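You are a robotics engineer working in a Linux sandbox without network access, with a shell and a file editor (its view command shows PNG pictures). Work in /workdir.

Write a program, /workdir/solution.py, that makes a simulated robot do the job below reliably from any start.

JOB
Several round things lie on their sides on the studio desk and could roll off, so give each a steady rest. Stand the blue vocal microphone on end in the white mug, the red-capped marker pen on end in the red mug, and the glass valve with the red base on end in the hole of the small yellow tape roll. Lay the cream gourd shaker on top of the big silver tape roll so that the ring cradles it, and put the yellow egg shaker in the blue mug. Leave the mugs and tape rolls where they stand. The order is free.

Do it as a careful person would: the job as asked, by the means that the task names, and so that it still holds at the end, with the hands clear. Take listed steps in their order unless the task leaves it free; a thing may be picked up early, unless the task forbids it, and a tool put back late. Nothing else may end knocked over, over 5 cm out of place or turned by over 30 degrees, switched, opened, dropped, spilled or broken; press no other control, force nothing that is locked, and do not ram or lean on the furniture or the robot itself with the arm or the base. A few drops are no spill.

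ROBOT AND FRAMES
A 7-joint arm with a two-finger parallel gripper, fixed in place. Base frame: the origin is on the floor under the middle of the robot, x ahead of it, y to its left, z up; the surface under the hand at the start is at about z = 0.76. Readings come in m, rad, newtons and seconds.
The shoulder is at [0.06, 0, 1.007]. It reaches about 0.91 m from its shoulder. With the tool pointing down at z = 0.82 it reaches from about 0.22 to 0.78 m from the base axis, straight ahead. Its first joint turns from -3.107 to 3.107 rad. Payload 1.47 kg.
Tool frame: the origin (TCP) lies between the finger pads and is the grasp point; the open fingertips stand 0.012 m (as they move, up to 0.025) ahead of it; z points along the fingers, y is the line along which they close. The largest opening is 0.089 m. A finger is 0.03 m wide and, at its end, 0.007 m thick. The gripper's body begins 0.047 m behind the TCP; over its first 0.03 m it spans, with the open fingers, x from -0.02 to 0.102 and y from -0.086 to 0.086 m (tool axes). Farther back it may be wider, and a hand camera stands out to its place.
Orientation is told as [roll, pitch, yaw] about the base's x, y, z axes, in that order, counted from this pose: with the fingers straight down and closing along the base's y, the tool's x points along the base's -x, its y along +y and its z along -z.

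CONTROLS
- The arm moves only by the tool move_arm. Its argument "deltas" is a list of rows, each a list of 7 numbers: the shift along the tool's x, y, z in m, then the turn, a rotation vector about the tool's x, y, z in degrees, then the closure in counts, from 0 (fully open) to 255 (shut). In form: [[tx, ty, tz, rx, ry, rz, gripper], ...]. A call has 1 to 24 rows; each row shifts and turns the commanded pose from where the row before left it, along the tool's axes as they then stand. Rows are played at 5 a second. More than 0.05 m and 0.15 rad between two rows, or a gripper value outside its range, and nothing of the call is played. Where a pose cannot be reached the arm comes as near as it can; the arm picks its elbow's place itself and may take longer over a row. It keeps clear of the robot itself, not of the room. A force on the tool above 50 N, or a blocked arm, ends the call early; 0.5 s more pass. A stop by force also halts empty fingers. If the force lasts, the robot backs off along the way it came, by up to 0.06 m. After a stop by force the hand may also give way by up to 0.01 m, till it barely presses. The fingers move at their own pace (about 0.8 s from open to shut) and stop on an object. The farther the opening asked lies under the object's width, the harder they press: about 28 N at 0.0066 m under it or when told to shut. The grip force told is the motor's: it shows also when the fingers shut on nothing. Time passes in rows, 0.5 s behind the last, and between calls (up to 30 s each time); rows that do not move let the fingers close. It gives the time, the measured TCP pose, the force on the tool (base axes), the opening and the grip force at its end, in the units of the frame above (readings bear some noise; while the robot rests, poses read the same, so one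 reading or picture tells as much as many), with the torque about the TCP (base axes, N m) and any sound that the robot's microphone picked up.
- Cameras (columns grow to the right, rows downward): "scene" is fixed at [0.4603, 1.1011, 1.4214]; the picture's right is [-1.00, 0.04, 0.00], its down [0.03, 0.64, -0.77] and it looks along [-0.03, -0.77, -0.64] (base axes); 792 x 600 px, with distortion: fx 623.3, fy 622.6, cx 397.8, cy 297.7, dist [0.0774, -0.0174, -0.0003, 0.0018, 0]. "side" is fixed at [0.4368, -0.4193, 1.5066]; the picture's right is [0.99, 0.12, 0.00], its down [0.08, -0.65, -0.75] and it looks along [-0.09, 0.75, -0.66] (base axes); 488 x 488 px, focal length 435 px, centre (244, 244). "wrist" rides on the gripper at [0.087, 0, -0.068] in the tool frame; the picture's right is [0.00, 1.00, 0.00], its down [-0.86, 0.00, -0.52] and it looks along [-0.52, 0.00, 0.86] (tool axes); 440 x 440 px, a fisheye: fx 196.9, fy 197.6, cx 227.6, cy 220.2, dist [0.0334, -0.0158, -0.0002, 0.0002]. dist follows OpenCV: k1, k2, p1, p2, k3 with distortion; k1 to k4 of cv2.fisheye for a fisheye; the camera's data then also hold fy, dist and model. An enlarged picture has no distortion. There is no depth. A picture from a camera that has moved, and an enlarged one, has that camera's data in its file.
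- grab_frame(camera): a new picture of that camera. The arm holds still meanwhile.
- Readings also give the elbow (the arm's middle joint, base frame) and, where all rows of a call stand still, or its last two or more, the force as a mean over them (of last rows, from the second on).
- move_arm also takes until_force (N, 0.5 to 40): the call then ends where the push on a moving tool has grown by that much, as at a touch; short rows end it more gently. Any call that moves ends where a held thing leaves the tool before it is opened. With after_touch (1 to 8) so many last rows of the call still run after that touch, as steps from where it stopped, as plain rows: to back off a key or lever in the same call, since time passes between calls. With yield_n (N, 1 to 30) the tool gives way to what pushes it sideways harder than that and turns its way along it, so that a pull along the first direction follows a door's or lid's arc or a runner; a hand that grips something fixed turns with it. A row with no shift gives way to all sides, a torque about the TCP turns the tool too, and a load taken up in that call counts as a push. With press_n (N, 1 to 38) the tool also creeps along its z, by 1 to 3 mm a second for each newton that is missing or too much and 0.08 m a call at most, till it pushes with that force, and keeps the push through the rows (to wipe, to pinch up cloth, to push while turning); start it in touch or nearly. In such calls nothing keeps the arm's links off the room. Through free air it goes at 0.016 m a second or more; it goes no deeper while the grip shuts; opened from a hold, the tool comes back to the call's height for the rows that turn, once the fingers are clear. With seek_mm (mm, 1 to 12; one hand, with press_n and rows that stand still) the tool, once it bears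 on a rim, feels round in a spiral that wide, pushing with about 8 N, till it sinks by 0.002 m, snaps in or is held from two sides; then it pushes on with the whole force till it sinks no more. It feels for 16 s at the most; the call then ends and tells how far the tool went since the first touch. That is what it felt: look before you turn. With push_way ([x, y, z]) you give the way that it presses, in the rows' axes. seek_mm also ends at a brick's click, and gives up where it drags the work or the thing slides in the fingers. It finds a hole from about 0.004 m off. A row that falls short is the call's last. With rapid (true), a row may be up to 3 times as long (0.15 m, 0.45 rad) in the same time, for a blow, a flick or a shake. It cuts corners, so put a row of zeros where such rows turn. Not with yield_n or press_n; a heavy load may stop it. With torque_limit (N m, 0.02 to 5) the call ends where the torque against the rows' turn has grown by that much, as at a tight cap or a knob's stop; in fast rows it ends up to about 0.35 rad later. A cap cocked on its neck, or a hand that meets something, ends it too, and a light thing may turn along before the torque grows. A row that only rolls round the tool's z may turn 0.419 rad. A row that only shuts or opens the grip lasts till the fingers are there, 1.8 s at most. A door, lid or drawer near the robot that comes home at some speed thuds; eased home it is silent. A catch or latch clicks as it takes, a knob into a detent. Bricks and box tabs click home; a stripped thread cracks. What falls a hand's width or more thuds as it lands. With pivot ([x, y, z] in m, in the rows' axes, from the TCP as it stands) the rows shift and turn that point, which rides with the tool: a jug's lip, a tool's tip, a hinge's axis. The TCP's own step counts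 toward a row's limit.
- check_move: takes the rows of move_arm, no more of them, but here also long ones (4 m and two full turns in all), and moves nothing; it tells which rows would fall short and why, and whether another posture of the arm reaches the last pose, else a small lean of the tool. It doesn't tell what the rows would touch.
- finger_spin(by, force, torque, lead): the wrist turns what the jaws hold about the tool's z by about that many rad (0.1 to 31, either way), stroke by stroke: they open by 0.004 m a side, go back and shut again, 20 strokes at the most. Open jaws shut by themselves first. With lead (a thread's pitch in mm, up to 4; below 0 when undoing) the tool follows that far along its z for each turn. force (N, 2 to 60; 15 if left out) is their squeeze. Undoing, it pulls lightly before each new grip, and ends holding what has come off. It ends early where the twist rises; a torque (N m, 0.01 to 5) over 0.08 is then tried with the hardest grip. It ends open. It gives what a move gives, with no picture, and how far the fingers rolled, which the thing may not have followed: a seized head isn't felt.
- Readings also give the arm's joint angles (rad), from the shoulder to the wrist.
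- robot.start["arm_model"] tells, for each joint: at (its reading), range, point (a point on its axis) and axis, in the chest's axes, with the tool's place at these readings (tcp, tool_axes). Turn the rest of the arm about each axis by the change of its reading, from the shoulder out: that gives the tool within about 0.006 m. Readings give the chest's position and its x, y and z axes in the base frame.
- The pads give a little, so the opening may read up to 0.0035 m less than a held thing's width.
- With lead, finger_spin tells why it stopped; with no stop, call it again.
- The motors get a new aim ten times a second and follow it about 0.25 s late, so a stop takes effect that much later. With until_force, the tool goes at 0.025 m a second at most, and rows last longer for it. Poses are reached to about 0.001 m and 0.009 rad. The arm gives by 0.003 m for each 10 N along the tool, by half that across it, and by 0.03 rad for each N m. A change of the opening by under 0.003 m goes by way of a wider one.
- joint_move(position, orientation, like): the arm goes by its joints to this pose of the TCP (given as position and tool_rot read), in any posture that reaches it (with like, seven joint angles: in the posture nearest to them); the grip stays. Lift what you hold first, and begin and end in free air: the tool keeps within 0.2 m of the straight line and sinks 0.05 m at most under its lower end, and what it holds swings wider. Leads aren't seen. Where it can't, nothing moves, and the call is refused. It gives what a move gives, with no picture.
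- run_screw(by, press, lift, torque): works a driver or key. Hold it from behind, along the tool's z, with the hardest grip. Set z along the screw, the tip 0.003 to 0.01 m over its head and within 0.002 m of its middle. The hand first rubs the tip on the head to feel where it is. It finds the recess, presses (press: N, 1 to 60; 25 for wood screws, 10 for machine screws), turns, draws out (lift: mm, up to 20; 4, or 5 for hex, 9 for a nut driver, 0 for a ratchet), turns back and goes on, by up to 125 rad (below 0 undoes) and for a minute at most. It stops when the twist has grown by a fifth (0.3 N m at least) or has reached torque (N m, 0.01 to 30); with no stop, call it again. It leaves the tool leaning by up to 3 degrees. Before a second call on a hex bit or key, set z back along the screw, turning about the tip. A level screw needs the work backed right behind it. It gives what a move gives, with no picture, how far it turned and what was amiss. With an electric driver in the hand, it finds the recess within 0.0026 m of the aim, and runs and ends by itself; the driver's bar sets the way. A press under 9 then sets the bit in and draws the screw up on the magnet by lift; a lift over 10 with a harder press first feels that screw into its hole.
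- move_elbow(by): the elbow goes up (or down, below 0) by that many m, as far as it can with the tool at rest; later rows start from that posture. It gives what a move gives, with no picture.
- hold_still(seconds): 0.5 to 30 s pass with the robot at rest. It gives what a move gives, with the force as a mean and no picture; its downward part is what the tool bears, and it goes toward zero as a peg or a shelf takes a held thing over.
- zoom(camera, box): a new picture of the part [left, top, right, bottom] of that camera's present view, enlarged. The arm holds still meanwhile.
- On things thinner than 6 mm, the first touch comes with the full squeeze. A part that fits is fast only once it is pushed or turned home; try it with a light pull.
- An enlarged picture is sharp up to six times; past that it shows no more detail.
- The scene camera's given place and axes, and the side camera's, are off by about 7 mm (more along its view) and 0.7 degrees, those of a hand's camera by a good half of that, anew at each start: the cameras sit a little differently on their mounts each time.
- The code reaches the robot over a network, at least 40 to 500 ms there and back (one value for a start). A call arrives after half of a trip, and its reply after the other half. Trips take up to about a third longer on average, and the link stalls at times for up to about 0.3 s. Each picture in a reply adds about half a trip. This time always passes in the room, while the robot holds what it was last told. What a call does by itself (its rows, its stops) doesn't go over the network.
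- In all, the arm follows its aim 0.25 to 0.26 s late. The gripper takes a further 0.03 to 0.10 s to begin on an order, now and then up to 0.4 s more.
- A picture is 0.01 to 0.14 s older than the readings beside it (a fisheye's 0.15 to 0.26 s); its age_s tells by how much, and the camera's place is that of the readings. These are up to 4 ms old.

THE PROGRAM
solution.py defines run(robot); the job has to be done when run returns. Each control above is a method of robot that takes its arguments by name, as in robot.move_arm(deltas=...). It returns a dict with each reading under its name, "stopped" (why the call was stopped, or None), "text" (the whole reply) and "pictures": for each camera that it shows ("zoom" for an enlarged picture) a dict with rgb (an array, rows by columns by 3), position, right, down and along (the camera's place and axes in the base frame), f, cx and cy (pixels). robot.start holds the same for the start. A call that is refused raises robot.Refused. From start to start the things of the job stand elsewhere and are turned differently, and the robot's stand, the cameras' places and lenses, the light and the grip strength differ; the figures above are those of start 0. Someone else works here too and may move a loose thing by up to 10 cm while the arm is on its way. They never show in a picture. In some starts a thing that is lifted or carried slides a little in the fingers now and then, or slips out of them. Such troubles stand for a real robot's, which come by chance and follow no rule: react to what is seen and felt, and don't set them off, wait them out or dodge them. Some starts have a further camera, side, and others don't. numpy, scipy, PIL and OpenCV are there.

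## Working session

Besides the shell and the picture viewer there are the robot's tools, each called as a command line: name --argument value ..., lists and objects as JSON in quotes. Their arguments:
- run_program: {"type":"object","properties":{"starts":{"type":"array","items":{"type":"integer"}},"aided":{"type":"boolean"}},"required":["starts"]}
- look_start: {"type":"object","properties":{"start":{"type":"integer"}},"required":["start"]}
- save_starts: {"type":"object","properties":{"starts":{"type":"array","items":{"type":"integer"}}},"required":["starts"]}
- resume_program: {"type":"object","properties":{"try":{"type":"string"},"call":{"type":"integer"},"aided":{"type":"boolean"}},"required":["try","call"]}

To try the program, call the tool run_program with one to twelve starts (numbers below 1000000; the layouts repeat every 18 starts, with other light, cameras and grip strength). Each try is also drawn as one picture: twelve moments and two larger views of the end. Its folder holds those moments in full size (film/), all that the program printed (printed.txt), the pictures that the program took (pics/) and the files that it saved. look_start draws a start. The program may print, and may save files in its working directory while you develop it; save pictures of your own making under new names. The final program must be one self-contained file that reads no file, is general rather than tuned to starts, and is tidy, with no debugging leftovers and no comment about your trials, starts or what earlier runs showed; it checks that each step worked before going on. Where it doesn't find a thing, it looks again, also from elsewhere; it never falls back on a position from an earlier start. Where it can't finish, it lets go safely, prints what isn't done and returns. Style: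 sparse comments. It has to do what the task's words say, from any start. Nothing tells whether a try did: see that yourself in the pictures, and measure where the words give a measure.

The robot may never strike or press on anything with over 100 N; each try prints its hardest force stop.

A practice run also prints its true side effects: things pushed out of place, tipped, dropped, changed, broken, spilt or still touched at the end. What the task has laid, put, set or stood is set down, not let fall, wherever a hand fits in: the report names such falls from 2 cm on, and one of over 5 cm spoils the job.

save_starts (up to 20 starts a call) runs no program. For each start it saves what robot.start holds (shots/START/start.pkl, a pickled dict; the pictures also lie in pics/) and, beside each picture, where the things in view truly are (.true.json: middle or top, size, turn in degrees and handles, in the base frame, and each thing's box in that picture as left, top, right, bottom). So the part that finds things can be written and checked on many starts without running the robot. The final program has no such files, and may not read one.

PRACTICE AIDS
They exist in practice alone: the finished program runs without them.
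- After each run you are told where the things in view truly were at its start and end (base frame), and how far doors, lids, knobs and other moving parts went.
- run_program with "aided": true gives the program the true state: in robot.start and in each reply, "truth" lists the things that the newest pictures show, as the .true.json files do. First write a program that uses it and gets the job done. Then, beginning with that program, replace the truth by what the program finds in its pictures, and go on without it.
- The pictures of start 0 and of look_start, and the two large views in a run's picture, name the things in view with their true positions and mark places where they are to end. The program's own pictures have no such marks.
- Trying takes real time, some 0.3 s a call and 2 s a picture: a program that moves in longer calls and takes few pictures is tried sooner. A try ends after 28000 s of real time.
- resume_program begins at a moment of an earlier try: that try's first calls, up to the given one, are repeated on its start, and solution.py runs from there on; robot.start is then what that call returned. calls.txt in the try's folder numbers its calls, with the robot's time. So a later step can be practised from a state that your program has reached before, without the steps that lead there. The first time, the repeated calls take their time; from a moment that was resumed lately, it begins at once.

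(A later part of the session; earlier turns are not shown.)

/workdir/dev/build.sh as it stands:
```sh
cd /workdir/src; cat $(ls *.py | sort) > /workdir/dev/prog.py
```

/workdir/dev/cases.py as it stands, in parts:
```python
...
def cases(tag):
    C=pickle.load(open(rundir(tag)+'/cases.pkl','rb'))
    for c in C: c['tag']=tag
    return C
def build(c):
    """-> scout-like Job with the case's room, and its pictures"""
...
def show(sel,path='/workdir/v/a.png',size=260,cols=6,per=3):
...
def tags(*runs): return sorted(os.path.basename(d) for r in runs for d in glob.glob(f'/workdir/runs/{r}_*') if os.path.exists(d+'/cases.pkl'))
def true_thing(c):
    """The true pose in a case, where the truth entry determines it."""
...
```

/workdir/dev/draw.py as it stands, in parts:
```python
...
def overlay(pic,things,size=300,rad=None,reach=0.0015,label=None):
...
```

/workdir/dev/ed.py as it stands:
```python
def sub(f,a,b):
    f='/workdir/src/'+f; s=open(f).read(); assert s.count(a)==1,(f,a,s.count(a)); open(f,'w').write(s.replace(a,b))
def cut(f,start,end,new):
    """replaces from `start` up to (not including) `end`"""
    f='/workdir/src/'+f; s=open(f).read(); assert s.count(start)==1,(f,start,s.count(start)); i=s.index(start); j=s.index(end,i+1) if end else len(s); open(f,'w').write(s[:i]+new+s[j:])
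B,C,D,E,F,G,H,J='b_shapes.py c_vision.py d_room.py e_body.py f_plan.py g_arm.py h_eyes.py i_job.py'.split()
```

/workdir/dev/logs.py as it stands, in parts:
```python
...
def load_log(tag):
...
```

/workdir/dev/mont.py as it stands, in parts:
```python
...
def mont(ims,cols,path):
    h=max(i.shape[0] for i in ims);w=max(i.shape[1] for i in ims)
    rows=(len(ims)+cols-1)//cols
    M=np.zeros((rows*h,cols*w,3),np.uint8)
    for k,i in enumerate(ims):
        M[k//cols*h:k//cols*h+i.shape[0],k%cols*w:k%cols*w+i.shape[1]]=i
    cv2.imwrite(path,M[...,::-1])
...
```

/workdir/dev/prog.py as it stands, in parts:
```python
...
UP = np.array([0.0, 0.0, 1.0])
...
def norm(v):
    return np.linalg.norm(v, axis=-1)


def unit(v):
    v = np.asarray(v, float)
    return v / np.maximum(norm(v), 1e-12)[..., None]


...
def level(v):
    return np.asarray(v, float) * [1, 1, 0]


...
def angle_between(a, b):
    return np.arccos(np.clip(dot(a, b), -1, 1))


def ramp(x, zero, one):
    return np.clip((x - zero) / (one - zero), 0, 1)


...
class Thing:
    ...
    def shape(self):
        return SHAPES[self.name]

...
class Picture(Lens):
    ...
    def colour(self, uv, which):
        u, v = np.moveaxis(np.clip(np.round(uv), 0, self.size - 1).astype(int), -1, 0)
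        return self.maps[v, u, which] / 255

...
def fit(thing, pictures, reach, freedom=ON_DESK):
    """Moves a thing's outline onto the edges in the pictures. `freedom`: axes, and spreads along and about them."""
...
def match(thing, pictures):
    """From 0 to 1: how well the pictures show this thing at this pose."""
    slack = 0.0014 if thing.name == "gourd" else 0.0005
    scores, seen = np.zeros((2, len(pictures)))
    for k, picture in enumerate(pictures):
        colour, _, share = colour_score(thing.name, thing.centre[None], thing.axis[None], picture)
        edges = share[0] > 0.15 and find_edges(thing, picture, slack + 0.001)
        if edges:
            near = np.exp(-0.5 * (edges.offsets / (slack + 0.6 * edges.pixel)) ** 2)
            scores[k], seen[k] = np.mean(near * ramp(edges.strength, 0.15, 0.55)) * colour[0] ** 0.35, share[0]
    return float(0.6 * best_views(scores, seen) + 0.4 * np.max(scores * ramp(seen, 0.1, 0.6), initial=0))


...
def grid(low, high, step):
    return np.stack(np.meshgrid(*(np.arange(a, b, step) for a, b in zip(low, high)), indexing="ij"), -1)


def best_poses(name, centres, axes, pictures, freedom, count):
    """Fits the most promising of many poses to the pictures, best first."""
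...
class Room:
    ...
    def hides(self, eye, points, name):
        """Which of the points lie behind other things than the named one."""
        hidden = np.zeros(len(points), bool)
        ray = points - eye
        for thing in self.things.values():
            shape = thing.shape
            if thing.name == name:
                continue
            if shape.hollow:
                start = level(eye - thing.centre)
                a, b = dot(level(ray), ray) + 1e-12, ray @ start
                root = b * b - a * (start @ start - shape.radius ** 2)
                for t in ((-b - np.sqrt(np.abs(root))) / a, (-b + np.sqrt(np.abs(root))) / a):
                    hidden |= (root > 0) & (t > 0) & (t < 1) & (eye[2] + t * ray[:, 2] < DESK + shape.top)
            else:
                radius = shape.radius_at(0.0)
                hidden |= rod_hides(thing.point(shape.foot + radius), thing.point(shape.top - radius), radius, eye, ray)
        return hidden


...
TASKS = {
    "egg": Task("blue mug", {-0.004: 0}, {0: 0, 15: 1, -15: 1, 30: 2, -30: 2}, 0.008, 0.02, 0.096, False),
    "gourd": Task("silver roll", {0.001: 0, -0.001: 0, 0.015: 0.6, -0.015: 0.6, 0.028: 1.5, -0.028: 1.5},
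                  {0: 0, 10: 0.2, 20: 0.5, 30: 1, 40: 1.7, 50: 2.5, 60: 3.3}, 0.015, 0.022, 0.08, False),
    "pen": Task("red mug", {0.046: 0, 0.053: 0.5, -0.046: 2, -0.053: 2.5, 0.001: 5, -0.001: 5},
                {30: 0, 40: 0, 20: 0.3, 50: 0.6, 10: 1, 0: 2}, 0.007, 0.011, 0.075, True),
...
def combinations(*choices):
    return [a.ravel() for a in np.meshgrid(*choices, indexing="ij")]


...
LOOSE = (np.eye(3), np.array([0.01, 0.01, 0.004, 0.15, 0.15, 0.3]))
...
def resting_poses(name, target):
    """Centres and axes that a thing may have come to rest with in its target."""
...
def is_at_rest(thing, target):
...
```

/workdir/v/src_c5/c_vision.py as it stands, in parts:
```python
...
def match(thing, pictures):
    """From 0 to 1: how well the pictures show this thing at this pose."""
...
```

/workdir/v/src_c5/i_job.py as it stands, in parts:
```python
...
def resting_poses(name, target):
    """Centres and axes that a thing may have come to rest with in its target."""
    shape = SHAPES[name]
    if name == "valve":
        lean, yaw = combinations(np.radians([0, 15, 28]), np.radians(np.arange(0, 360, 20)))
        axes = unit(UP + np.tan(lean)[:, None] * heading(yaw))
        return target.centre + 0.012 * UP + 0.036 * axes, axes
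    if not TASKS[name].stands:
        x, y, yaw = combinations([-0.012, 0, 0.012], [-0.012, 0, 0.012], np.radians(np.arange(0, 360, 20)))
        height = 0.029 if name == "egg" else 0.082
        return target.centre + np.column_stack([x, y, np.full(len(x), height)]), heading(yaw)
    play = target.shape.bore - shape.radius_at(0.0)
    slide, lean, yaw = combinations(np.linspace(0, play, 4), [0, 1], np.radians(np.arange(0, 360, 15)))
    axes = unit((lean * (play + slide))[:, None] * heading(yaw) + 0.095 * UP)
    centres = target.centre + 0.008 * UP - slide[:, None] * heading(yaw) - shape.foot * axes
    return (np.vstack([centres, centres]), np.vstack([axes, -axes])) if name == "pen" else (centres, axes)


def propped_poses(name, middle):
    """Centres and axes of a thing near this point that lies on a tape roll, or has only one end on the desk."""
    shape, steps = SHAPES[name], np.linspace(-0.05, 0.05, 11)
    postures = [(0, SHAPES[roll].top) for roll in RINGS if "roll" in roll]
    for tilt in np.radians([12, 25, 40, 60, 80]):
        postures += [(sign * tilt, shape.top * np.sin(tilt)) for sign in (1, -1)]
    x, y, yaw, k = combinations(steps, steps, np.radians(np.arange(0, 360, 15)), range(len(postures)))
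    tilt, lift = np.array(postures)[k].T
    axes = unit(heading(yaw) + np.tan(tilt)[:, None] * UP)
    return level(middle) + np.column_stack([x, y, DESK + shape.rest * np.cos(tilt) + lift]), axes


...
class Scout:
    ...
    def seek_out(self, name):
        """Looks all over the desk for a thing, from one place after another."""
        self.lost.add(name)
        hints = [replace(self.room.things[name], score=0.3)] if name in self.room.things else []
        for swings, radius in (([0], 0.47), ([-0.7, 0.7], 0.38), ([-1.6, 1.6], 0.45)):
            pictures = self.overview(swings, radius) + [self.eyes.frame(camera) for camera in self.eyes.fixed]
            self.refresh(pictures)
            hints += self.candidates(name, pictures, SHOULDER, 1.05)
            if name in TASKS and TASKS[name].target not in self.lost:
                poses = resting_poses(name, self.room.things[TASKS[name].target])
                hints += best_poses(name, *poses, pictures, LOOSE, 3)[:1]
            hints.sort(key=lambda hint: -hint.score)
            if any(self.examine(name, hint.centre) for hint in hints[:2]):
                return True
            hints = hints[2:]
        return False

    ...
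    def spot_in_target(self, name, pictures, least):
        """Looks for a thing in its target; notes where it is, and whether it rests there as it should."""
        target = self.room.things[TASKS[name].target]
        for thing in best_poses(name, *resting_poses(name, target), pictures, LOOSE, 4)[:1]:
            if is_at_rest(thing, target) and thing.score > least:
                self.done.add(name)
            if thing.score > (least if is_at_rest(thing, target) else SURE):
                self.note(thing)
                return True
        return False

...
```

View /workdir/v/a.png

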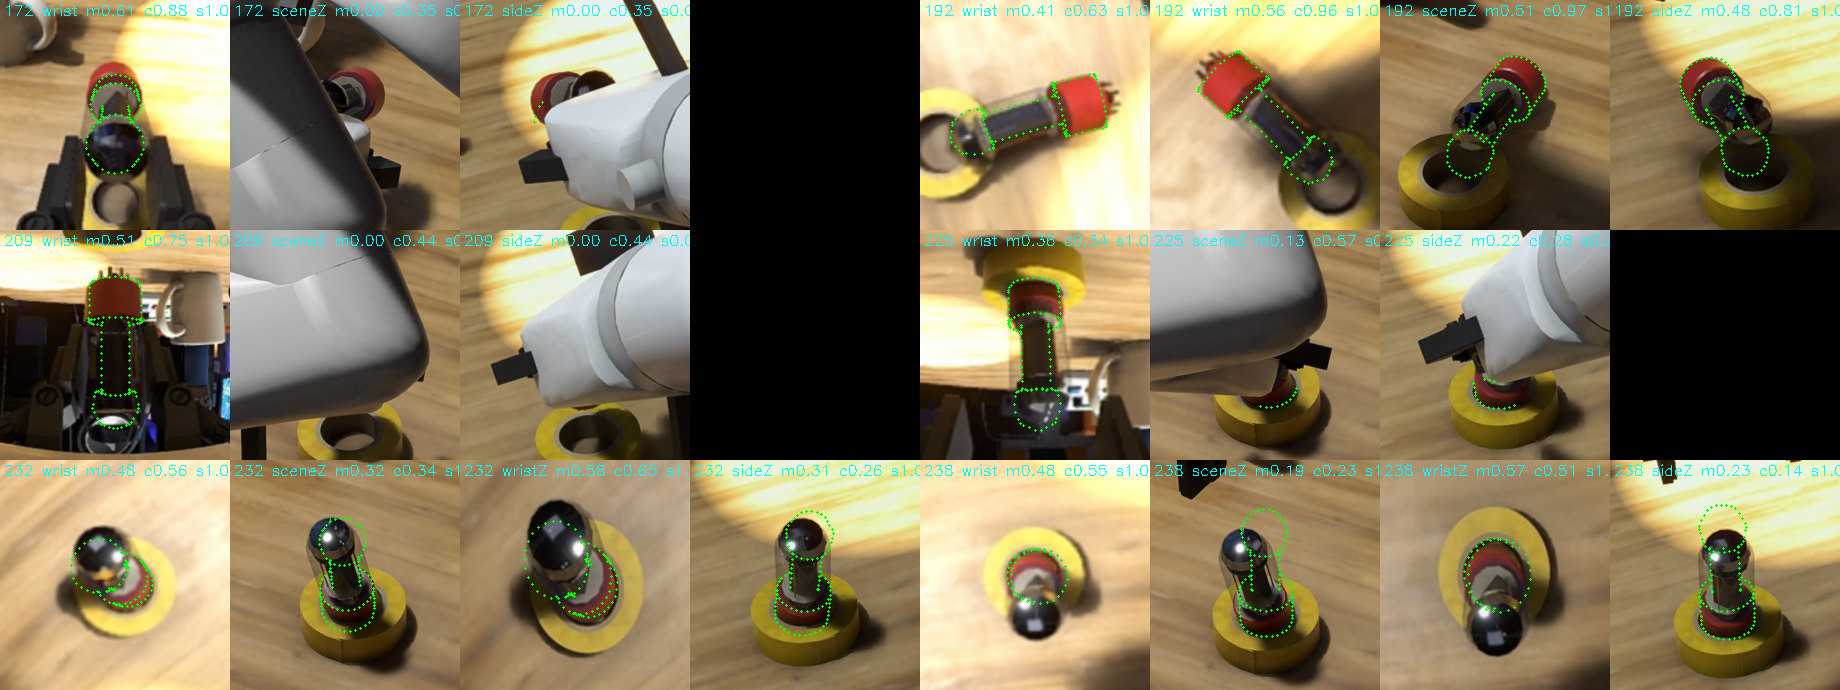

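```bash
cd /workdir; export OPENBLAS_NUM_THREADS=1; sed -n 1,94p src/c_vision.py; cat dev/draw.py; python - <<'E'
import sys; sys.path.insert(0,'dev')
from cases import *
c=[c for c in cases('023_start110') if c['call']==238][-1]; print(c['truth'])
ims=[]
for tag in tags('023')[:8]:
    c=[c for c in cases(tag) if c['kind']=='rest' and c['name']=='valve'][-1]; job,pics=build(c); th=true_thing(c)
    for p in pics:
        if p.label.endswith('Z'): ims.append(overlay(p,[th],300,label=f'{tag[-3:]} {p.label} {match(th,[p]):.2f}'))
mont(ims[:12],6,'v/a.png')
E
```

```text
# ---------------------------------------------------------------- pictures

class Lens:
    """A camera at one pose. `error` is the correction of its mount: a shift and a turn in its own axes."""

    def __init__(self, data, error):
        self.told = np.array(data["position"], float)
        self.told_axes = Rotation.from_matrix([data["right"], data["down"], data["along"]]).as_matrix()
        self.focal = np.array([data["f"], data.get("fy", data["f"])])
        self.middle = np.array([data["cx"], data["cy"]])
        self.size = np.array(data["rgb"].shape[1::-1])
        self.dist, self.model, self.error = data.get("dist"), data.get("model"), error

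    @property
    def position(self):
        return self.told + self.error[:3] @ self.told_axes

    def project(self, points):
        axes = turn(self.error[3:]).T @ self.told_axes
        x, y, z = np.moveaxis((points - self.position) @ axes.T, -1, 0)
        if self.model == "fisheye":
            r = np.hypot(x, y) + 1e-12
            angle = np.arctan2(r, z)
            gain = angle * np.polyval([*self.dist[::-1], 1], np.minimum(angle, 1.5) ** 2) / r
            x, y = x * gain, y * gain
        else:
            x, y = x / np.maximum(z, 1e-3), y / np.maximum(z, 1e-3)
            if self.dist is not None:
                k1, k2, p1, p2, k3 = self.dist
                r2 = np.minimum(x * x + y * y, 1.5)
                gain = np.polyval([k3, k2, k1, 1], r2)
                x, y = (x * gain + 2 * p1 * x * y + p2 * (r2 + 2 * x * x),
                        y * gain + 2 * p2 * x * y + p1 * (r2 + 2 * y * y))
        return np.stack([x, y], -1) * self.focal + self.middle - 0.5

    def covers(self, uv, border=2):
        inside = np.all((uv > border) & (uv < self.size - 1 - border), -1)
        if self.model == "fisheye":
            inside &= norm(uv - self.middle) < 0.47 * self.size[0]
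        return inside


def colour_maps(rgb):
    """How well each pixel fits each of COLOURS."""
    hue, sat, val = cv2.split(cv2.cvtColor(rgb / 255, cv2.COLOR_RGB2HSV))
    hue = (hue + 60) % 360 - 60
    lit = ramp(val, 0.04, 0.1)
    glare = ramp(val, 0.85, 0.97)
    warm = ramp(hue, 14, 22) * ramp(hue, 75, 65)
    maps = {
        "any": np.ones_like(hue),
        "red": ramp(hue, -35, -20) * ramp(hue - 6 * glare, 21, 13) * ramp(sat + 0.15 * glare, 0.25, 0.5) * lit,
        "blue": ramp(hue, 190, 208) * ramp(hue, 275, 245) * ramp(sat + 0.15 * glare, 0.1, 0.3) * lit,
        "yellow": warm * ramp(hue + 20 * sat, 49, 55) * ramp(sat + 0.15 * glare, 0.42, 0.6) * lit,
        "cream": np.maximum(ramp(hue, 37, 45) * ramp(hue, 110, 80) * ramp(sat, 0.03, 0.1), glare)
        * ramp(sat - 0.15 * glare, 0.5, 0.36) * ramp(val, 0.12, 0.3),
        "white": ramp(sat - 0.15 * glare, 0.3, 0.15) * ramp(val, 0.2, 0.4),
        "grey": ramp(sat, 0.38, 0.22) * lit,
        "dark": np.maximum(ramp(val, 0.55, 0.35), ramp(sat, 0.33, 0.2)) * ramp(sat * val, 0.3, 0.18),
        "card": np.maximum(warm * ramp(sat, 0.1, 0.22), ramp(val, 0.2, 0.1)),
        "wood": np.maximum(warm * ramp(sat, 0.14, 0.27) * ramp(val, 0.1, 0.22), glare * ramp(hue, 120, 80)),
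    }
    cool = ramp(rgb[..., 2] / (rgb[..., 0] + 1), 0.8, 0.95) * ramp(val, 0.42, 0.3) * ramp(val, 0.06, 0.14)
    maps["navy"] = np.maximum(maps["blue"], 0.7 * cool)
    maps["pale"] = ramp(val, 0.18, 0.32) * (1 - np.maximum(maps["navy"], maps["red"]))
    return np.stack([maps[name] for name in COLOURS], -1)


class Picture(Lens):
    def __init__(self, data, error, hides):
        super().__init__(data, error)
        self.rgb = cv2.GaussianBlur(data["rgb"].astype(np.float32), (0, 0), 0.6)
        self.maps = np.round(255 * colour_maps(self.rgb)).astype(np.uint8)
        self.hides = hides

    def colour(self, uv, which):
        u, v = np.moveaxis(np.clip(np.round(uv), 0, self.size - 1).astype(int), -1, 0)
        return self.maps[v, u, which] / 255

    def shows(self, points, uv, name=None):
        seen = self.covers(uv)
        seen[seen] = ~self.hides(self.position, points[seen], name)
        return seen


def facing_axes(centre, axis, eye):
    """The directions across the axis, toward the eye and sideways, and the eye's distance and height."""
    height = dot(eye - centre, axis)
    across = eye - centre - height[..., None] * axis + 1e-7
    toward = unit(across)
    return toward, np.cross(axis, toward), norm(across), height


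def colour_score(name, centres, axes, picture, hasty=False):
import sys; sys.path.insert(0,'/workdir/dev')
from prog import *
def overlay(pic,things,size=300,rad=None,reach=0.0015,label=None):
    th=things[0]; uv=pic.project(th.centre+(0.5*th.shape.top*UP if th.shape.hollow else 0)); rad=rad or max(th.shape.top,th.shape.radius)*(0.9 if th.shape.hollow and th.shape.top>.06 else 1.35)
    h=pic.focal[0]*rad/norm(th.centre-pic.position); k=size/(2*h)
    M=np.array([[k,0,size/2-k*uv[0]],[0,k,size/2-k*uv[1]]]); im=cv2.warpAffine(pic.rgb.clip(0,255).astype(np.uint8),M,(size,size),flags=cv2.INTER_CUBIC)
    for t,col in zip(things,[(0,255,0),(255,0,255),(0,255,255)]):
        P=contour(t,pic.position,0.004)[0]; u=pic.project(P); ok=pic.shows(P,u,t.name)
        for q in u[ok]*k+M[:,2]: cv2.circle(im,tuple(np.round(q).astype(int)),1,col,-1)
    cv2.putText(im,label or ' '.join(f'{match(t,[pic]):.2f}' for t in things),(3,15),0,0.5,(0,255,255),1)
    return im
{'name': 'amplifier valve', 'centre': [0.651, -0.078, 0.808], 'size': [0.032, 0.095, 0.03], 'yaw': -140.0, 'tilt': 80, 'foot_top_z': [0.757, 0.86]}
```

View /workdir/v/a.png

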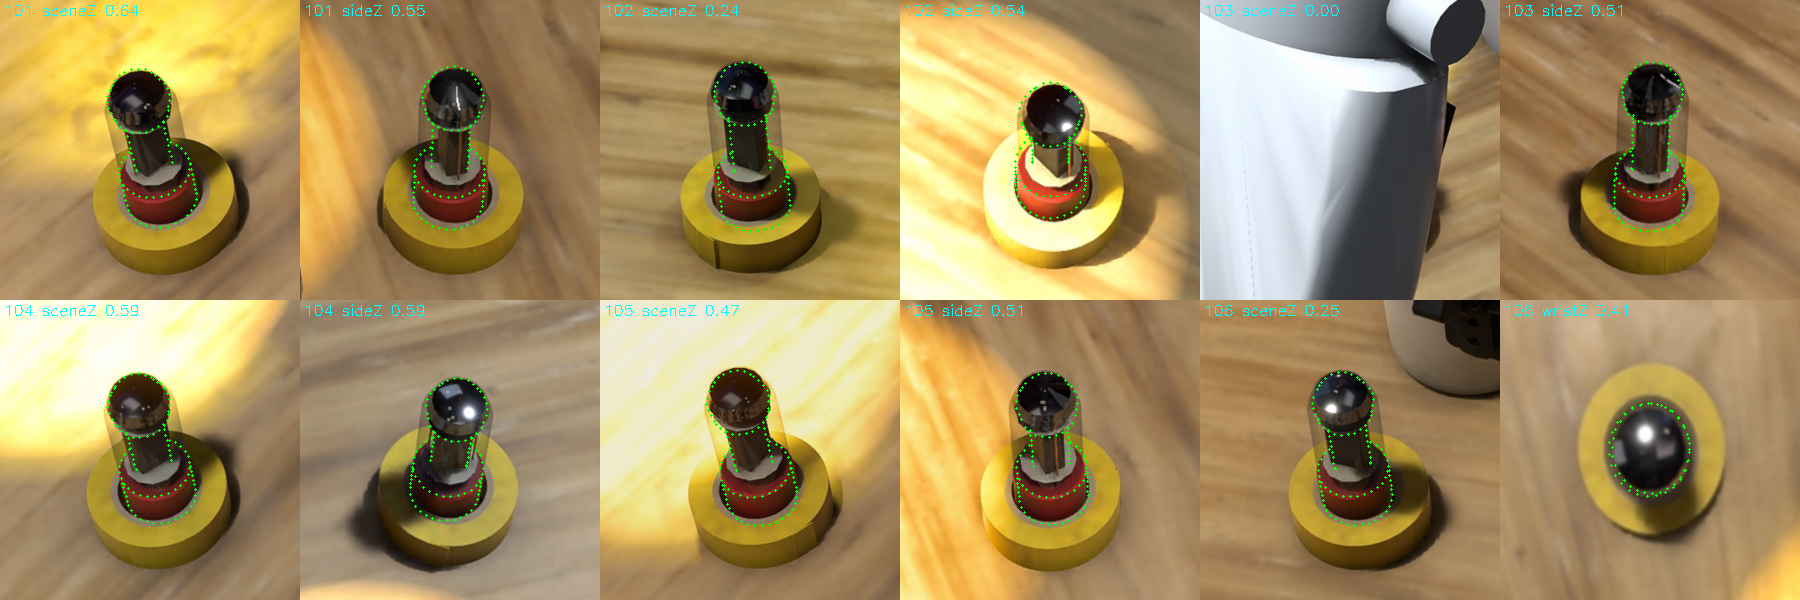

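```bash
cd /workdir; export OPENBLAS_NUM_THREADS=1; cat > dev/t_vrest.py <<'E'
import sys; sys.path.insert(0,'/workdir/dev')
from cases import *
from multiprocessing import Pool
def one(tag):
    out=[]
    for c in cases(tag):
        if c['kind']!='rest' or c['name']!='valve' or not c['truth']: continue
        job,pics=build(c); ring=job.room.things['yellow roll']; m=np.array(c['truth']['centre']); up=true_thing(c) is not None
        f=best_poses('valve',*resting_poses('valve',ring),pics,LOOSE,4)
        if not f: out.append((tag,c['call'],up,None,0,0,0,0,'')); continue
        f=f[0]; out.append((tag,c['call'],up,bool(is_at_rest(f,ring)),f.score,norm(f.centre-m)*1000,np.degrees(np.arccos(f.axis[2])),norm(level(m-ring.centre))*1000,''.join(p.label[:2]+',' for p in pics)))
    return out
if __name__=='__main__':
    R=sum(Pool(2).map(one,tags(*sys.argv[1:])),[])
    for r in R:
        if not r[2] or not r[3] or r[6]>7: print(r[0],r[1],'up' if r[2] else 'LEAN',r[3],'s%.2f err%.0f lean%.0f trueoff%.0f'%r[4:8],r[8])
    U=np.array([r[4:7] for r in R if r[2]]); print(len(U),'score pct',np.percentile(U[:,0],[0,10,25,50]).round(2),'err',np.percentile(U[:,1],[50,90,100]).round(1),'lean',np.percentile(U[:,2],[50,90,100]).round(1))
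E
time python dev/t_vrest.py 020 021 022 023
```

```text
020_start56 162 up False s0.52 err11 lean23 trueoff7 wr,sc,
020_start58 131 up False s0.50 err3 lean18 trueoff1 wr,sc,
020_start58 148 up False s0.52 err4 lean20 trueoff1 wr,sc,sc,
020_start58 200 up False s0.52 err4 lean21 trueoff1 wr,sc,sc,
020_start59 164 up False s0.33 err12 lean16 trueoff2 wr,sc,
020_start62 160 up False s0.42 err13 lean16 trueoff3 wr,sc,
020_start62 178 up False s0.26 err9 lean12 trueoff3 wr,sc,sc,
020_start63 174 up False s0.51 err8 lean20 trueoff3 wr,sc,
020_start64 132 up False s0.43 err18 lean23 trueoff1 wr,sc,
020_start69 167 up False s0.44 err7 lean19 trueoff2 wr,sc,
020_start69 184 up False s0.43 err7 lean19 trueoff2 wr,sc,sc,
020_start71 163 up False s0.50 err11 lean16 trueoff1 wr,sc,
021_start75 169 up False s0.39 err5 lean19 trueoff2 wr,sc,si,
021_start77 176 up False s0.45 err5 lean17 trueoff2 wr,sc,si,
021_start77 192 up False s0.43 err11 lean29 trueoff2 wr,sc,si,sc,si,
021_start78 183 up False s0.53 err7 lean13 trueoff1 wr,sc,si,sc,si,
021_start84 253 up False s0.38 err9 lean18 trueoff1 wr,sc,si,sc,si,
021_start86 197 up False s0.49 err7 lean18 trueoff2 wr,sc,si,
022_start64 257 up False s0.55 err10 lean18 trueoff1 wr,sc,si,
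022_start86 252 up False s0.51 err8 lean19 trueoff1 wr,sc,si,sc,si,
023_start107 166 up False s0.36 err7 lean18 trueoff0 wr,sc,si,
023_start110 225 LEAN True s0.37 err13 lean2 trueoff11 wr,sc,si,
023_start110 232 LEAN False s0.54 err3 lean12 trueoff11 wr,sc,wr,si,
023_start110 238 LEAN True s0.53 err11 lean2 trueoff11 wr,sc,wr,si,
023_start110 253 LEAN False s0.51 err2 lean15 trueoff11 wr,sc,si,sc,si,
023_start110 259 LEAN True s0.53 err11 lean3 trueoff11 wr,sc,wr,si,
023_start111 202 up False s0.47 err6 lean17 trueoff1 wr,sc,si,
023_start112 178 up False s0.45 err9 lean15 trueoff2 wr,sc,si,
023_start112 202 up False s0.52 err9 lean13 trueoff2 wr,sc,si,sc,si,
103 score pct [0.26 0.45 0.51 0.57] err [ 1.8  8.4 17.9] lean [ 0.9 18.2 29.3]
real	0m24.609s
user	0m44.107s
sys	0m3.190s
```

```bash
cd /workdir; export OPENBLAS_NUM_THREADS=1; python - <<'E'
import sys; sys.path.insert(0,'dev')
from ed import *
sub(C,'''            scores[k], seen[k] = np.mean(near * ramp(edges.strength, 0.15, 0.55)) * colour[0] ** 0.35, share[0]
''','''            # Only the valve's dome tells how it leans, and it has few edges.
            dome = (thing.name == "valve") & ((edges.points - thing.centre) @ thing.axis > 0.026)
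            sharp = np.average(near * ramp(edges.strength, 0.15, 0.55), weights=1 + 3 * dome)
            scores[k], seen[k] = sharp * colour[0] ** 0.35, share[0]
''')
E
sh dev/build.sh; python dev/t_vrest.py 020 021 022 023; python - <<'E'
import sys; sys.path.insert(0,'/workdir/dev')
from cases import *
show([('020_start58',148,'valve'),('021_start78',183,'valve'),('023_start112',178,'valve'),('022_start64',257,'valve')],size=230,cols=6,per=3)
E
```

```text
020_start56 162 up False s0.51 err11 lean23 trueoff7 wr,sc,
020_start58 131 up False s0.54 err3 lean18 trueoff1 wr,sc,
020_start58 148 up False s0.47 err4 lean20 trueoff1 wr,sc,sc,
020_start58 200 up False s0.47 err4 lean21 trueoff1 wr,sc,sc,
020_start59 164 up False s0.32 err12 lean16 trueoff2 wr,sc,
020_start62 160 up False s0.46 err13 lean16 trueoff3 wr,sc,
020_start62 178 up False s0.23 err9 lean12 trueoff3 wr,sc,sc,
020_start63 174 up False s0.45 err8 lean20 trueoff3 wr,sc,
020_start64 132 up False s0.45 err10 lean16 trueoff1 wr,sc,
020_start69 167 up False s0.45 err7 lean19 trueoff2 wr,sc,
020_start69 184 up False s0.44 err7 lean19 trueoff2 wr,sc,sc,
020_start71 163 up False s0.57 err11 lean16 trueoff1 wr,sc,
021_start75 169 up False s0.40 err8 lean18 trueoff2 wr,sc,si,
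021_start77 176 up False s0.40 err5 lean17 trueoff2 wr,sc,si,
021_start77 192 up False s0.43 err11 lean29 trueoff2 wr,sc,si,sc,si,
021_start78 183 up False s0.47 err7 lean21 trueoff1 wr,sc,si,sc,si,
021_start84 253 up False s0.35 err9 lean18 trueoff1 wr,sc,si,sc,si,
021_start86 197 up False s0.39 err7 lean18 trueoff2 wr,sc,si,
022_start64 257 up False s0.56 err10 lean18 trueoff1 wr,sc,si,
022_start86 252 up False s0.52 err8 lean20 trueoff1 wr,sc,si,sc,si,
023_start107 166 up False s0.41 err14 lean29 trueoff0 wr,sc,si,
023_start110 225 LEAN True s0.40 err13 lean2 trueoff11 wr,sc,si,
023_start110 232 LEAN False s0.51 err3 lean12 trueoff11 wr,sc,wr,si,
023_start110 238 LEAN True s0.48 err11 lean2 trueoff11 wr,sc,wr,si,
023_start110 253 LEAN False s0.56 err2 lean15 trueoff11 wr,sc,si,sc,si,
023_start110 259 LEAN True s0.52 err11 lean3 trueoff11 wr,sc,wr,si,
023_start111 202 up False s0.44 err6 lean17 trueoff1 wr,sc,si,
023_start112 178 up False s0.41 err8 lean15 trueoff2 wr,sc,si,
023_start112 202 up False s0.49 err6 lean19 trueoff2 wr,sc,si,sc,si,
103 score pct [0.23 0.45 0.54 0.62] err [ 1.8  8.2 13.8] lean [ 0.9 18.8 29.3]
```

View /workdir/v/a.png

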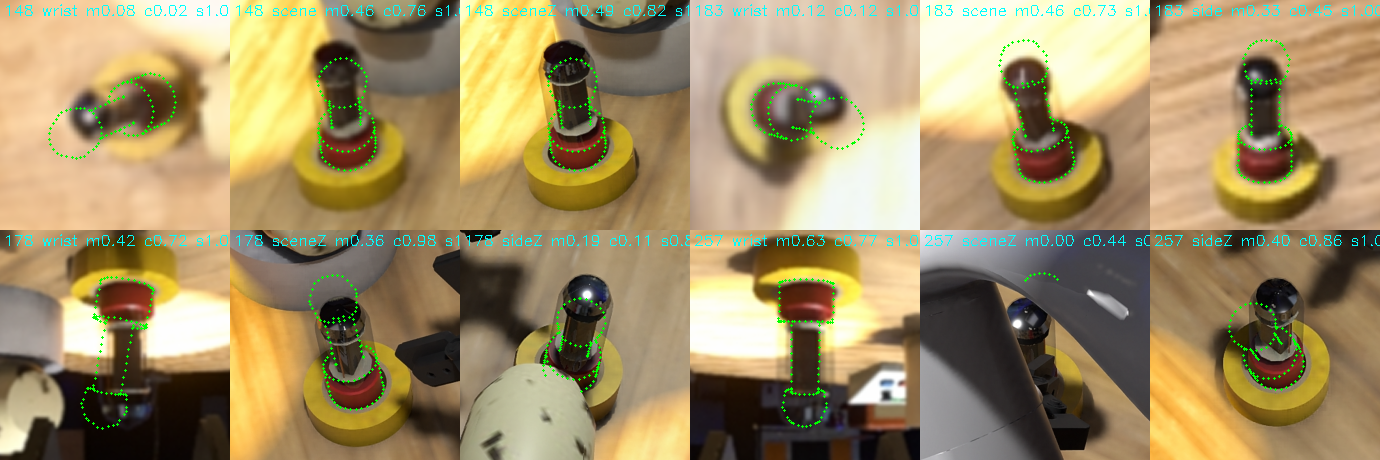

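```bash
cd /workdir; export OPENBLAS_NUM_THREADS=1; python - <<'E'
import sys; sys.path.insert(0,'dev')
from ed import *
sub(D,'''                root = b * b - a * (start @ start - shape.radius ** 2)
                for t in ((-b - np.sqrt(np.abs(root))) / a, (-b + np.sqrt(np.abs(root))) / a):
                    hidden''','''                for radius, sign in ((shape.radius, -1), (shape.bore, -1), (shape.radius, 1)):
                    root = b * b - a * (start @ start - radius ** 2)
                    t = (sign * np.sqrt(np.abs(root)) - b) / a
                    hidden''')
E
sh dev/build.sh; python dev/t_vrest.py 020 021 022 023
```

```text
020_start56 162 up False s0.51 err11 lean23 trueoff7 wr,sc,
020_start58 131 up False s0.50 err4 lean15 trueoff1 wr,sc,
020_start58 148 up False s0.44 err11 lean15 trueoff1 wr,sc,sc,
020_start58 200 up False s0.45 err11 lean16 trueoff1 wr,sc,sc,
020_start59 164 up False s0.46 err3 lean16 trueoff2 wr,sc,
020_start62 160 up False s0.46 err8 lean15 trueoff3 wr,sc,
020_start62 178 up False s0.22 err10 lean14 trueoff3 wr,sc,sc,
020_start63 174 up False s0.37 err12 lean14 trueoff3 wr,sc,
020_start64 132 up False s0.44 err11 lean20 trueoff1 wr,sc,
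020_start69 167 up False s0.47 err8 lean16 trueoff2 wr,sc,
020_start69 184 up False s0.40 err9 lean13 trueoff2 wr,sc,sc,
020_start71 163 up False s0.58 err7 lean16 trueoff1 wr,sc,
021_start100 137 up False s0.48 err8 lean18 trueoff1 wr,sc,si,
021_start75 169 up False s0.41 err10 lean16 trueoff2 wr,sc,si,
021_start77 176 up False s0.43 err5 lean16 trueoff2 wr,sc,si,
021_start77 192 up False s0.43 err11 lean29 trueoff2 wr,sc,si,sc,si,
021_start78 183 up False s0.45 err6 lean17 trueoff1 wr,sc,si,sc,si,
021_start84 232 up False s0.31 err8 lean15 trueoff1 wr,sc,si,
021_start84 253 up False s0.36 err9 lean19 trueoff1 wr,sc,si,sc,si,
021_start86 197 up False s0.45 err6 lean17 trueoff2 wr,sc,si,
022_start64 257 up False s0.58 err9 lean18 trueoff1 wr,sc,si,
022_start86 244 up False s0.45 err5 lean15 trueoff1 wr,sc,si,
022_start86 252 up False s0.52 err8 lean20 trueoff1 wr,sc,si,sc,si,
023_start106 175 up False s0.47 err7 lean18 trueoff1 wr,sc,si,
023_start107 166 up False s0.47 err15 lean26 trueoff0 wr,sc,si,
023_start110 225 LEAN False s0.28 err14 lean21 trueoff11 wr,sc,si,
023_start110 232 LEAN False s0.51 err3 lean12 trueoff11 wr,sc,wr,si,
023_start110 238 LEAN True s0.48 err11 lean4 trueoff11 wr,sc,wr,si,
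023_start110 253 LEAN False s0.65 err2 lean15 trueoff11 wr,sc,si,sc,si,
023_start110 259 LEAN False s0.51 err3 lean12 trueoff11 wr,sc,wr,si,
023_start111 202 up False s0.44 err6 lean17 trueoff1 wr,sc,si,
023_start112 178 up False s0.42 err7 lean14 trueoff2 wr,sc,si,
023_start112 202 up False s0.44 err7 lean14 trueoff2 wr,sc,si,sc,si,
103 score pct [0.22 0.44 0.51 0.62] err [ 1.5  8.9 15.3] lean [ 0.8 16.8 28.5]
```

```bash
cd /workdir; export OPENBLAS_NUM_THREADS=1; python - <<'E'
s=open('dev/t_vrest.py').read()
s=s.replace("f=best_poses('valve',*resting_poses('valve',ring),pics,LOOSE,4)","""xy=grid([-0.4,-0.4],[0.41,0.41],0.2).reshape(-1,2); ax=unit(np.column_stack([xy,np.ones(len(xy))]))[norm(xy)<0.5]
        f=sorted((fit(Thing('valve',ring.centre+0.012*UP+0.036*a,a),pics,0.008,LOOSE) for a in ax),key=lambda t:-t.score)
        other=max([t.score for t in f if is_at_rest(t,ring)!=is_at_rest(f[0],ring) and angle_between(t.axis,f[0].axis)>0.12]+[0])""")
s=s.replace("''.join(p.label[:2]+',' for p in pics)))","''.join(p.label[:2]+',' for p in pics),other))").replace("or r[6]>7:","or r[6]>7 or r[4]-r[9]<0.04:").replace(",r[8])",",r[8],'other %.2f'%r[9])")
open('dev/t_vrest2.py','w').write(s)
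E
time python dev/t_vrest2.py 020 021 022 023
```

```text
020_start64 132 up False s0.49 err12 lean16 trueoff1 wr,sc, other 0.43
020_start69 184 up True s0.43 err1 lean1 trueoff2 wr,sc,sc, other 0.42
020_start71 163 up False s0.56 err8 lean17 trueoff1 wr,sc, other 0.46
021_start94 176 up False s0.58 err9 lean25 trueoff2 wr,sc,si, other 0.57
023_start110 225 LEAN True s0.41 err12 lean2 trueoff11 wr,sc,si, other 0.40
023_start110 232 LEAN False s0.64 err1 lean15 trueoff11 wr,sc,wr,si, other 0.55
023_start110 238 LEAN False s0.67 err2 lean16 trueoff11 wr,sc,wr,si, other 0.47
023_start110 253 LEAN False s0.68 err2 lean16 trueoff11 wr,sc,si,sc,si, other 0.35
023_start110 259 LEAN False s0.64 err2 lean16 trueoff11 wr,sc,wr,si, other 0.46
103 score pct [0.43 0.53 0.6  0.65] err [ 1.2  2.8 12.5] lean [ 0.6  1.5 24.9]
real	1m38.885s
user	3m6.309s
sys	0m3.180s
```

```bash
cd /workdir; export OPENBLAS_NUM_THREADS=1; python - <<'E'
import sys; sys.path.insert(0,'dev')
from ed import *
cut(J,'''    if name == "valve":
        lean, yaw = combinations(np.radians([0, 15, 28])''','''    if not TASKS[name].stands:
        x, y, yaw''','')
sub(J,'''def propped_poses(''','''def pose_in_target(name, target, pictures):
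    """The pose in its target that fits the pictures best; there may be none."""
    if name != "valve":
        return best_poses(name, *resting_poses(name, target), pictures, LOOSE, 4)[:1]
    leans = grid([-0.4, -0.4], [0.5, 0.5], 0.2).reshape(-1, 2)   # colours alone don't tell these apart
    fits = [fit(Thing(name, target.centre + 0.012 * UP + 0.036 * axis, axis), pictures, 0.008, LOOSE)
            for axis in unit([[*lean, 1] for lean in leans if norm(lean) < 0.5])]
    return [max(fits, key=lambda thing: thing.score)]


def propped_poses(''')
sub(J,'''                poses = resting_poses(name, self.room.things[TASKS[name].target])
                hints += best_poses(name, *poses, pictures, LOOSE, 3)[:1]
''','''                hints += pose_in_target(name, self.room.things[TASKS[name].target], pictures)
''')
sub(J,'''best_poses(name, *resting_poses(name, target), pictures, LOOSE, 4)[:1]:
            if is_at''','''pose_in_target(name, target, pictures):
            if is_at''')
E
cat dev/ed.py; sed -n 17,42p src/i_job.py; sh dev/build.sh; python - <<'E'
import sys; sys.path.insert(0,'/workdir/dev')
from cases import *
for tag in tags('012','013','014','015','016','017','018','020','021','022','023'):
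    try: L=load_log(tag)
    except Exception: continue
    def ring(i,d):
        for x in (L[i:] if d>0 else L[i::-1]):
            if isinstance(x[2],dict):
                for t in x[2].get('truth') or []:
                    if t['name']=='insulating tape': return t
    for i,(n,k,r) in enumerate(L):
        if isinstance(k,dict) and 'seek_mm' in k:
            a,b=ring(i-1,-1),ring(i,1); p=L[i-1][2]
            print(tag,i,'F before',p['force'],'moved',np.round(1000*(np.array(r['position'])-p['position']),1),f"{r['clock']-p['clock']:.0f}s",'ring',a and b and (np.round(1000*(np.array(b['centre'])-a['centre'])),b['yaw']-a['yaw']),r['stopped'][17:60])
E
```

```text
def sub(f,a,b):
    f='/workdir/src/'+f; s=open(f).read(); assert s.count(a)==1,(f,a,s.count(a)); open(f,'w').write(s.replace(a,b))
def cut(f,start,end,new):
    """replaces from `start` up to (not including) `end`"""
    f='/workdir/src/'+f; s=open(f).read(); assert s.count(start)==1,(f,start,s.count(start)); i=s.index(start); j=s.index(end,i+1) if end else len(s); open(f,'w').write(s[:i]+new+s[j:])
B,C,D,E,F,G,H,J='b_shapes.py c_vision.py d_room.py e_body.py f_plan.py g_arm.py h_eyes.py i_job.py'.split()
    return Thing(thing.name, centre, axis, thing.score)


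def resting_poses(name, target):
    """Centres and axes that a thing may have come to rest with in its target."""
    shape = SHAPES[name]
    if not TASKS[name].stands:
        x, y, yaw = combinations([-0.012, 0, 0.012], [-0.012, 0, 0.012], np.radians(np.arange(0, 360, 20)))
        height = 0.029 if name == "egg" else 0.082
        return target.centre + np.column_stack([x, y, np.full(len(x), height)]), heading(yaw)
    play = target.shape.bore - shape.radius_at(0.0)
    slide, lean, yaw = combinations(np.linspace(0, play, 4), [0, 1], np.radians(np.arange(0, 360, 15)))
    axes = unit((lean * (play + slide))[:, None] * heading(yaw) + 0.095 * UP)
    centres = target.centre + 0.008 * UP - slide[:, None] * heading(yaw) - shape.foot * axes
    return (np.vstack([centres, centres]), np.vstack([axes, -axes])) if name == "pen" else (centres, axes)


def pose_in_target(name, target, pictures):
    """The pose in its target that fits the pictures best; there may be none."""
    if name != "valve":
        return best_poses(name, *resting_poses(name, target), pictures, LOOSE, 4)[:1]
    leans = grid([-0.4, -0.4], [0.5, 0.5], 0.2).reshape(-1, 2)   # colours alone don't tell these apart
    fits = [fit(Thing(name, target.centre + 0.012 * UP + 0.036 * axis, axis), pictures, 0.008, LOOSE)
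            for axis in unit([[*lean, 1] for lean in leans if norm(lean) < 0.5])]
    return [max(fits, key=lambda thing: thing.score)]

020_start54 212 F before [-0.1, -1.4, -0.2] moved [-1.4  3.1 -7.8] 7s ring (array([0., 1., 0.]), -1.0)  it sank and bears again, or is held from tTraceback (most recent call last):
  File "<stdin>", line 14, in <module>
TypeError: 'NoneType' object is not subscriptable
```

```bash
cd /workdir; export OPENBLAS_NUM_THREADS=1; cat > dev/feels.py <<'E'
import sys; sys.path.insert(0,'/workdir/dev')
from cases import *
for tag in tags(*sys.argv[1:]):
    try: L=load_log(tag)
    except Exception: continue
    def ring(i,d):
        for x in (L[i:] if d>0 else L[i::-1]):
            if isinstance(x[2],dict):
                for t in x[2].get('truth') or []:
                    if t['name']=='insulating tape': return t
    for i,(n,k,r) in enumerate(L):
        if isinstance(k,dict) and 'seek_mm' in k:
            a,b=ring(i-1,-1),ring(i,1); p=L[i-1][2]
            print(tag,i,'F before',p['force'],'moved',np.round(1000*(np.array(r['position'])-p['position']),1),f"{r['clock']-p['clock']:.0f}s",'ring',a and b and (np.round(1000*(np.array(b['centre'])-a['centre'])),b['yaw']-a['yaw']),str(r['stopped'])[17:60])
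E
python dev/feels.py 020 021 022 023; python - <<'E'
import sys; sys.path.insert(0,'/workdir/dev')
from cases import *
t='023_start110'
c=[c for c in cases(t) if c['call']==192][-1]; job,pics=build(c); th=Thing(*c['thing']); print('flat',fit(th,pics,0.004).score, c['truth']['centre'])
for f in best_poses('valve',*propped_poses('valve',th.centre),pics,LOOSE,6): print(f.score,f.centre.round(3),f.axis.round(2))
f=fit(th,pics,0.008,LOOSE); print('loose',f.score,f.centre.round(3),f.axis.round(2))
E
```

```text
020_start54 212 F before [-0.1, -1.4, -0.2] moved [-1.4  3.1 -7.8] 7s ring (array([0., 1., 0.]), -1.0)  it sank and bears again, or is held from t
020_start56 153 F before [-0.7, 0.8, 1.4] moved [-2.6 -5.3 -0.2] 17s ring (array([ 0., -7.,  0.]), 342.0) 
020_start69 158 F before [0.0, 0.1, -0.1] moved [ 2.3  1.2 -7.7] 6s ring (array([0., 1., 0.]), 1.0)  it sank and bears again, or is held from t
020_start71 154 F before [-0.1, 0.1, 0.1] moved [ 1.9 -0.6 -7.4] 6s ring (array([0., 1., 0.]), 1.0)  it sank and bears again, or is held from t
021_start77 166 F before [-0.1, -0.2, -0.2] moved [-0.8  0.7 -7.9] 4s ring (array([ 0., -1.,  0.]), 0.0)  it sank and bears again, or is held from t
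021_start83 162 F before [0.0, 0.0, 1.3] moved [-0.6 -1.  -8.3] 6s ring (array([0., 1., 0.]), -1.0)  it sank and bears again, or is held from t
021_start85 172 F before [0.2, 0.1, 0.8] moved [ 0.   0.3 -8. ] 3s ring (array([0., 0., 0.]), 0.0)  it sank and bears again, or is held from t
021_start88 173 F before [-0.2, -0.3, 0.2] moved [-0.7  1.7 -8.3] 4s ring (array([-1., -1.,  0.]), 0.0)  it sank and bears again, or is held from t
022_start79 237 F before [0.0, -0.1, 1.0] moved [-0.6  0.2 -7.5] 4s ring (array([0., 0., 0.]), 0.0)  it sank and bears again, or is held from t
023_start102 188 F before [-0.3, -0.3, 0.1] moved [-5.6 -2.5 -7.9] 19s ring (array([-2., -3.,  0.]), -19.0) 
023_start107 156 F before [0.3, 0.3, 0.3] moved [-0.9 -1.1 -7.6] 4s ring (array([-2.,  0.,  0.]), 0.0)  it sank and bears again, or is held from t
023_start108 231 F before [1.1, 0.3, 1.2] moved [-0.5  1.  -7.8] 5s ring (array([0., 0., 0.]), 0.0)  it sank and bears again, or is held from t
023_start110 215 F before [-1.2, 0.6, 1.3] moved [-0.4 -2.8 -9.4] 6s ring (array([-2.,  1.,  0.]), 0.0)  it sank and bears again, or is held from t
flat 0.5529439510222444 [0.65, -0.143, 0.786]
0.683804702563654 [ 0.651 -0.144  0.786] [-0.06  0.95  0.29]
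0.18486505769509365 [ 0.63  -0.182  0.792] [-0.76 -0.48  0.43]
loose 0.5629865226548547 [ 0.651 -0.142  0.778] [-0.03  1.   -0.05]
```

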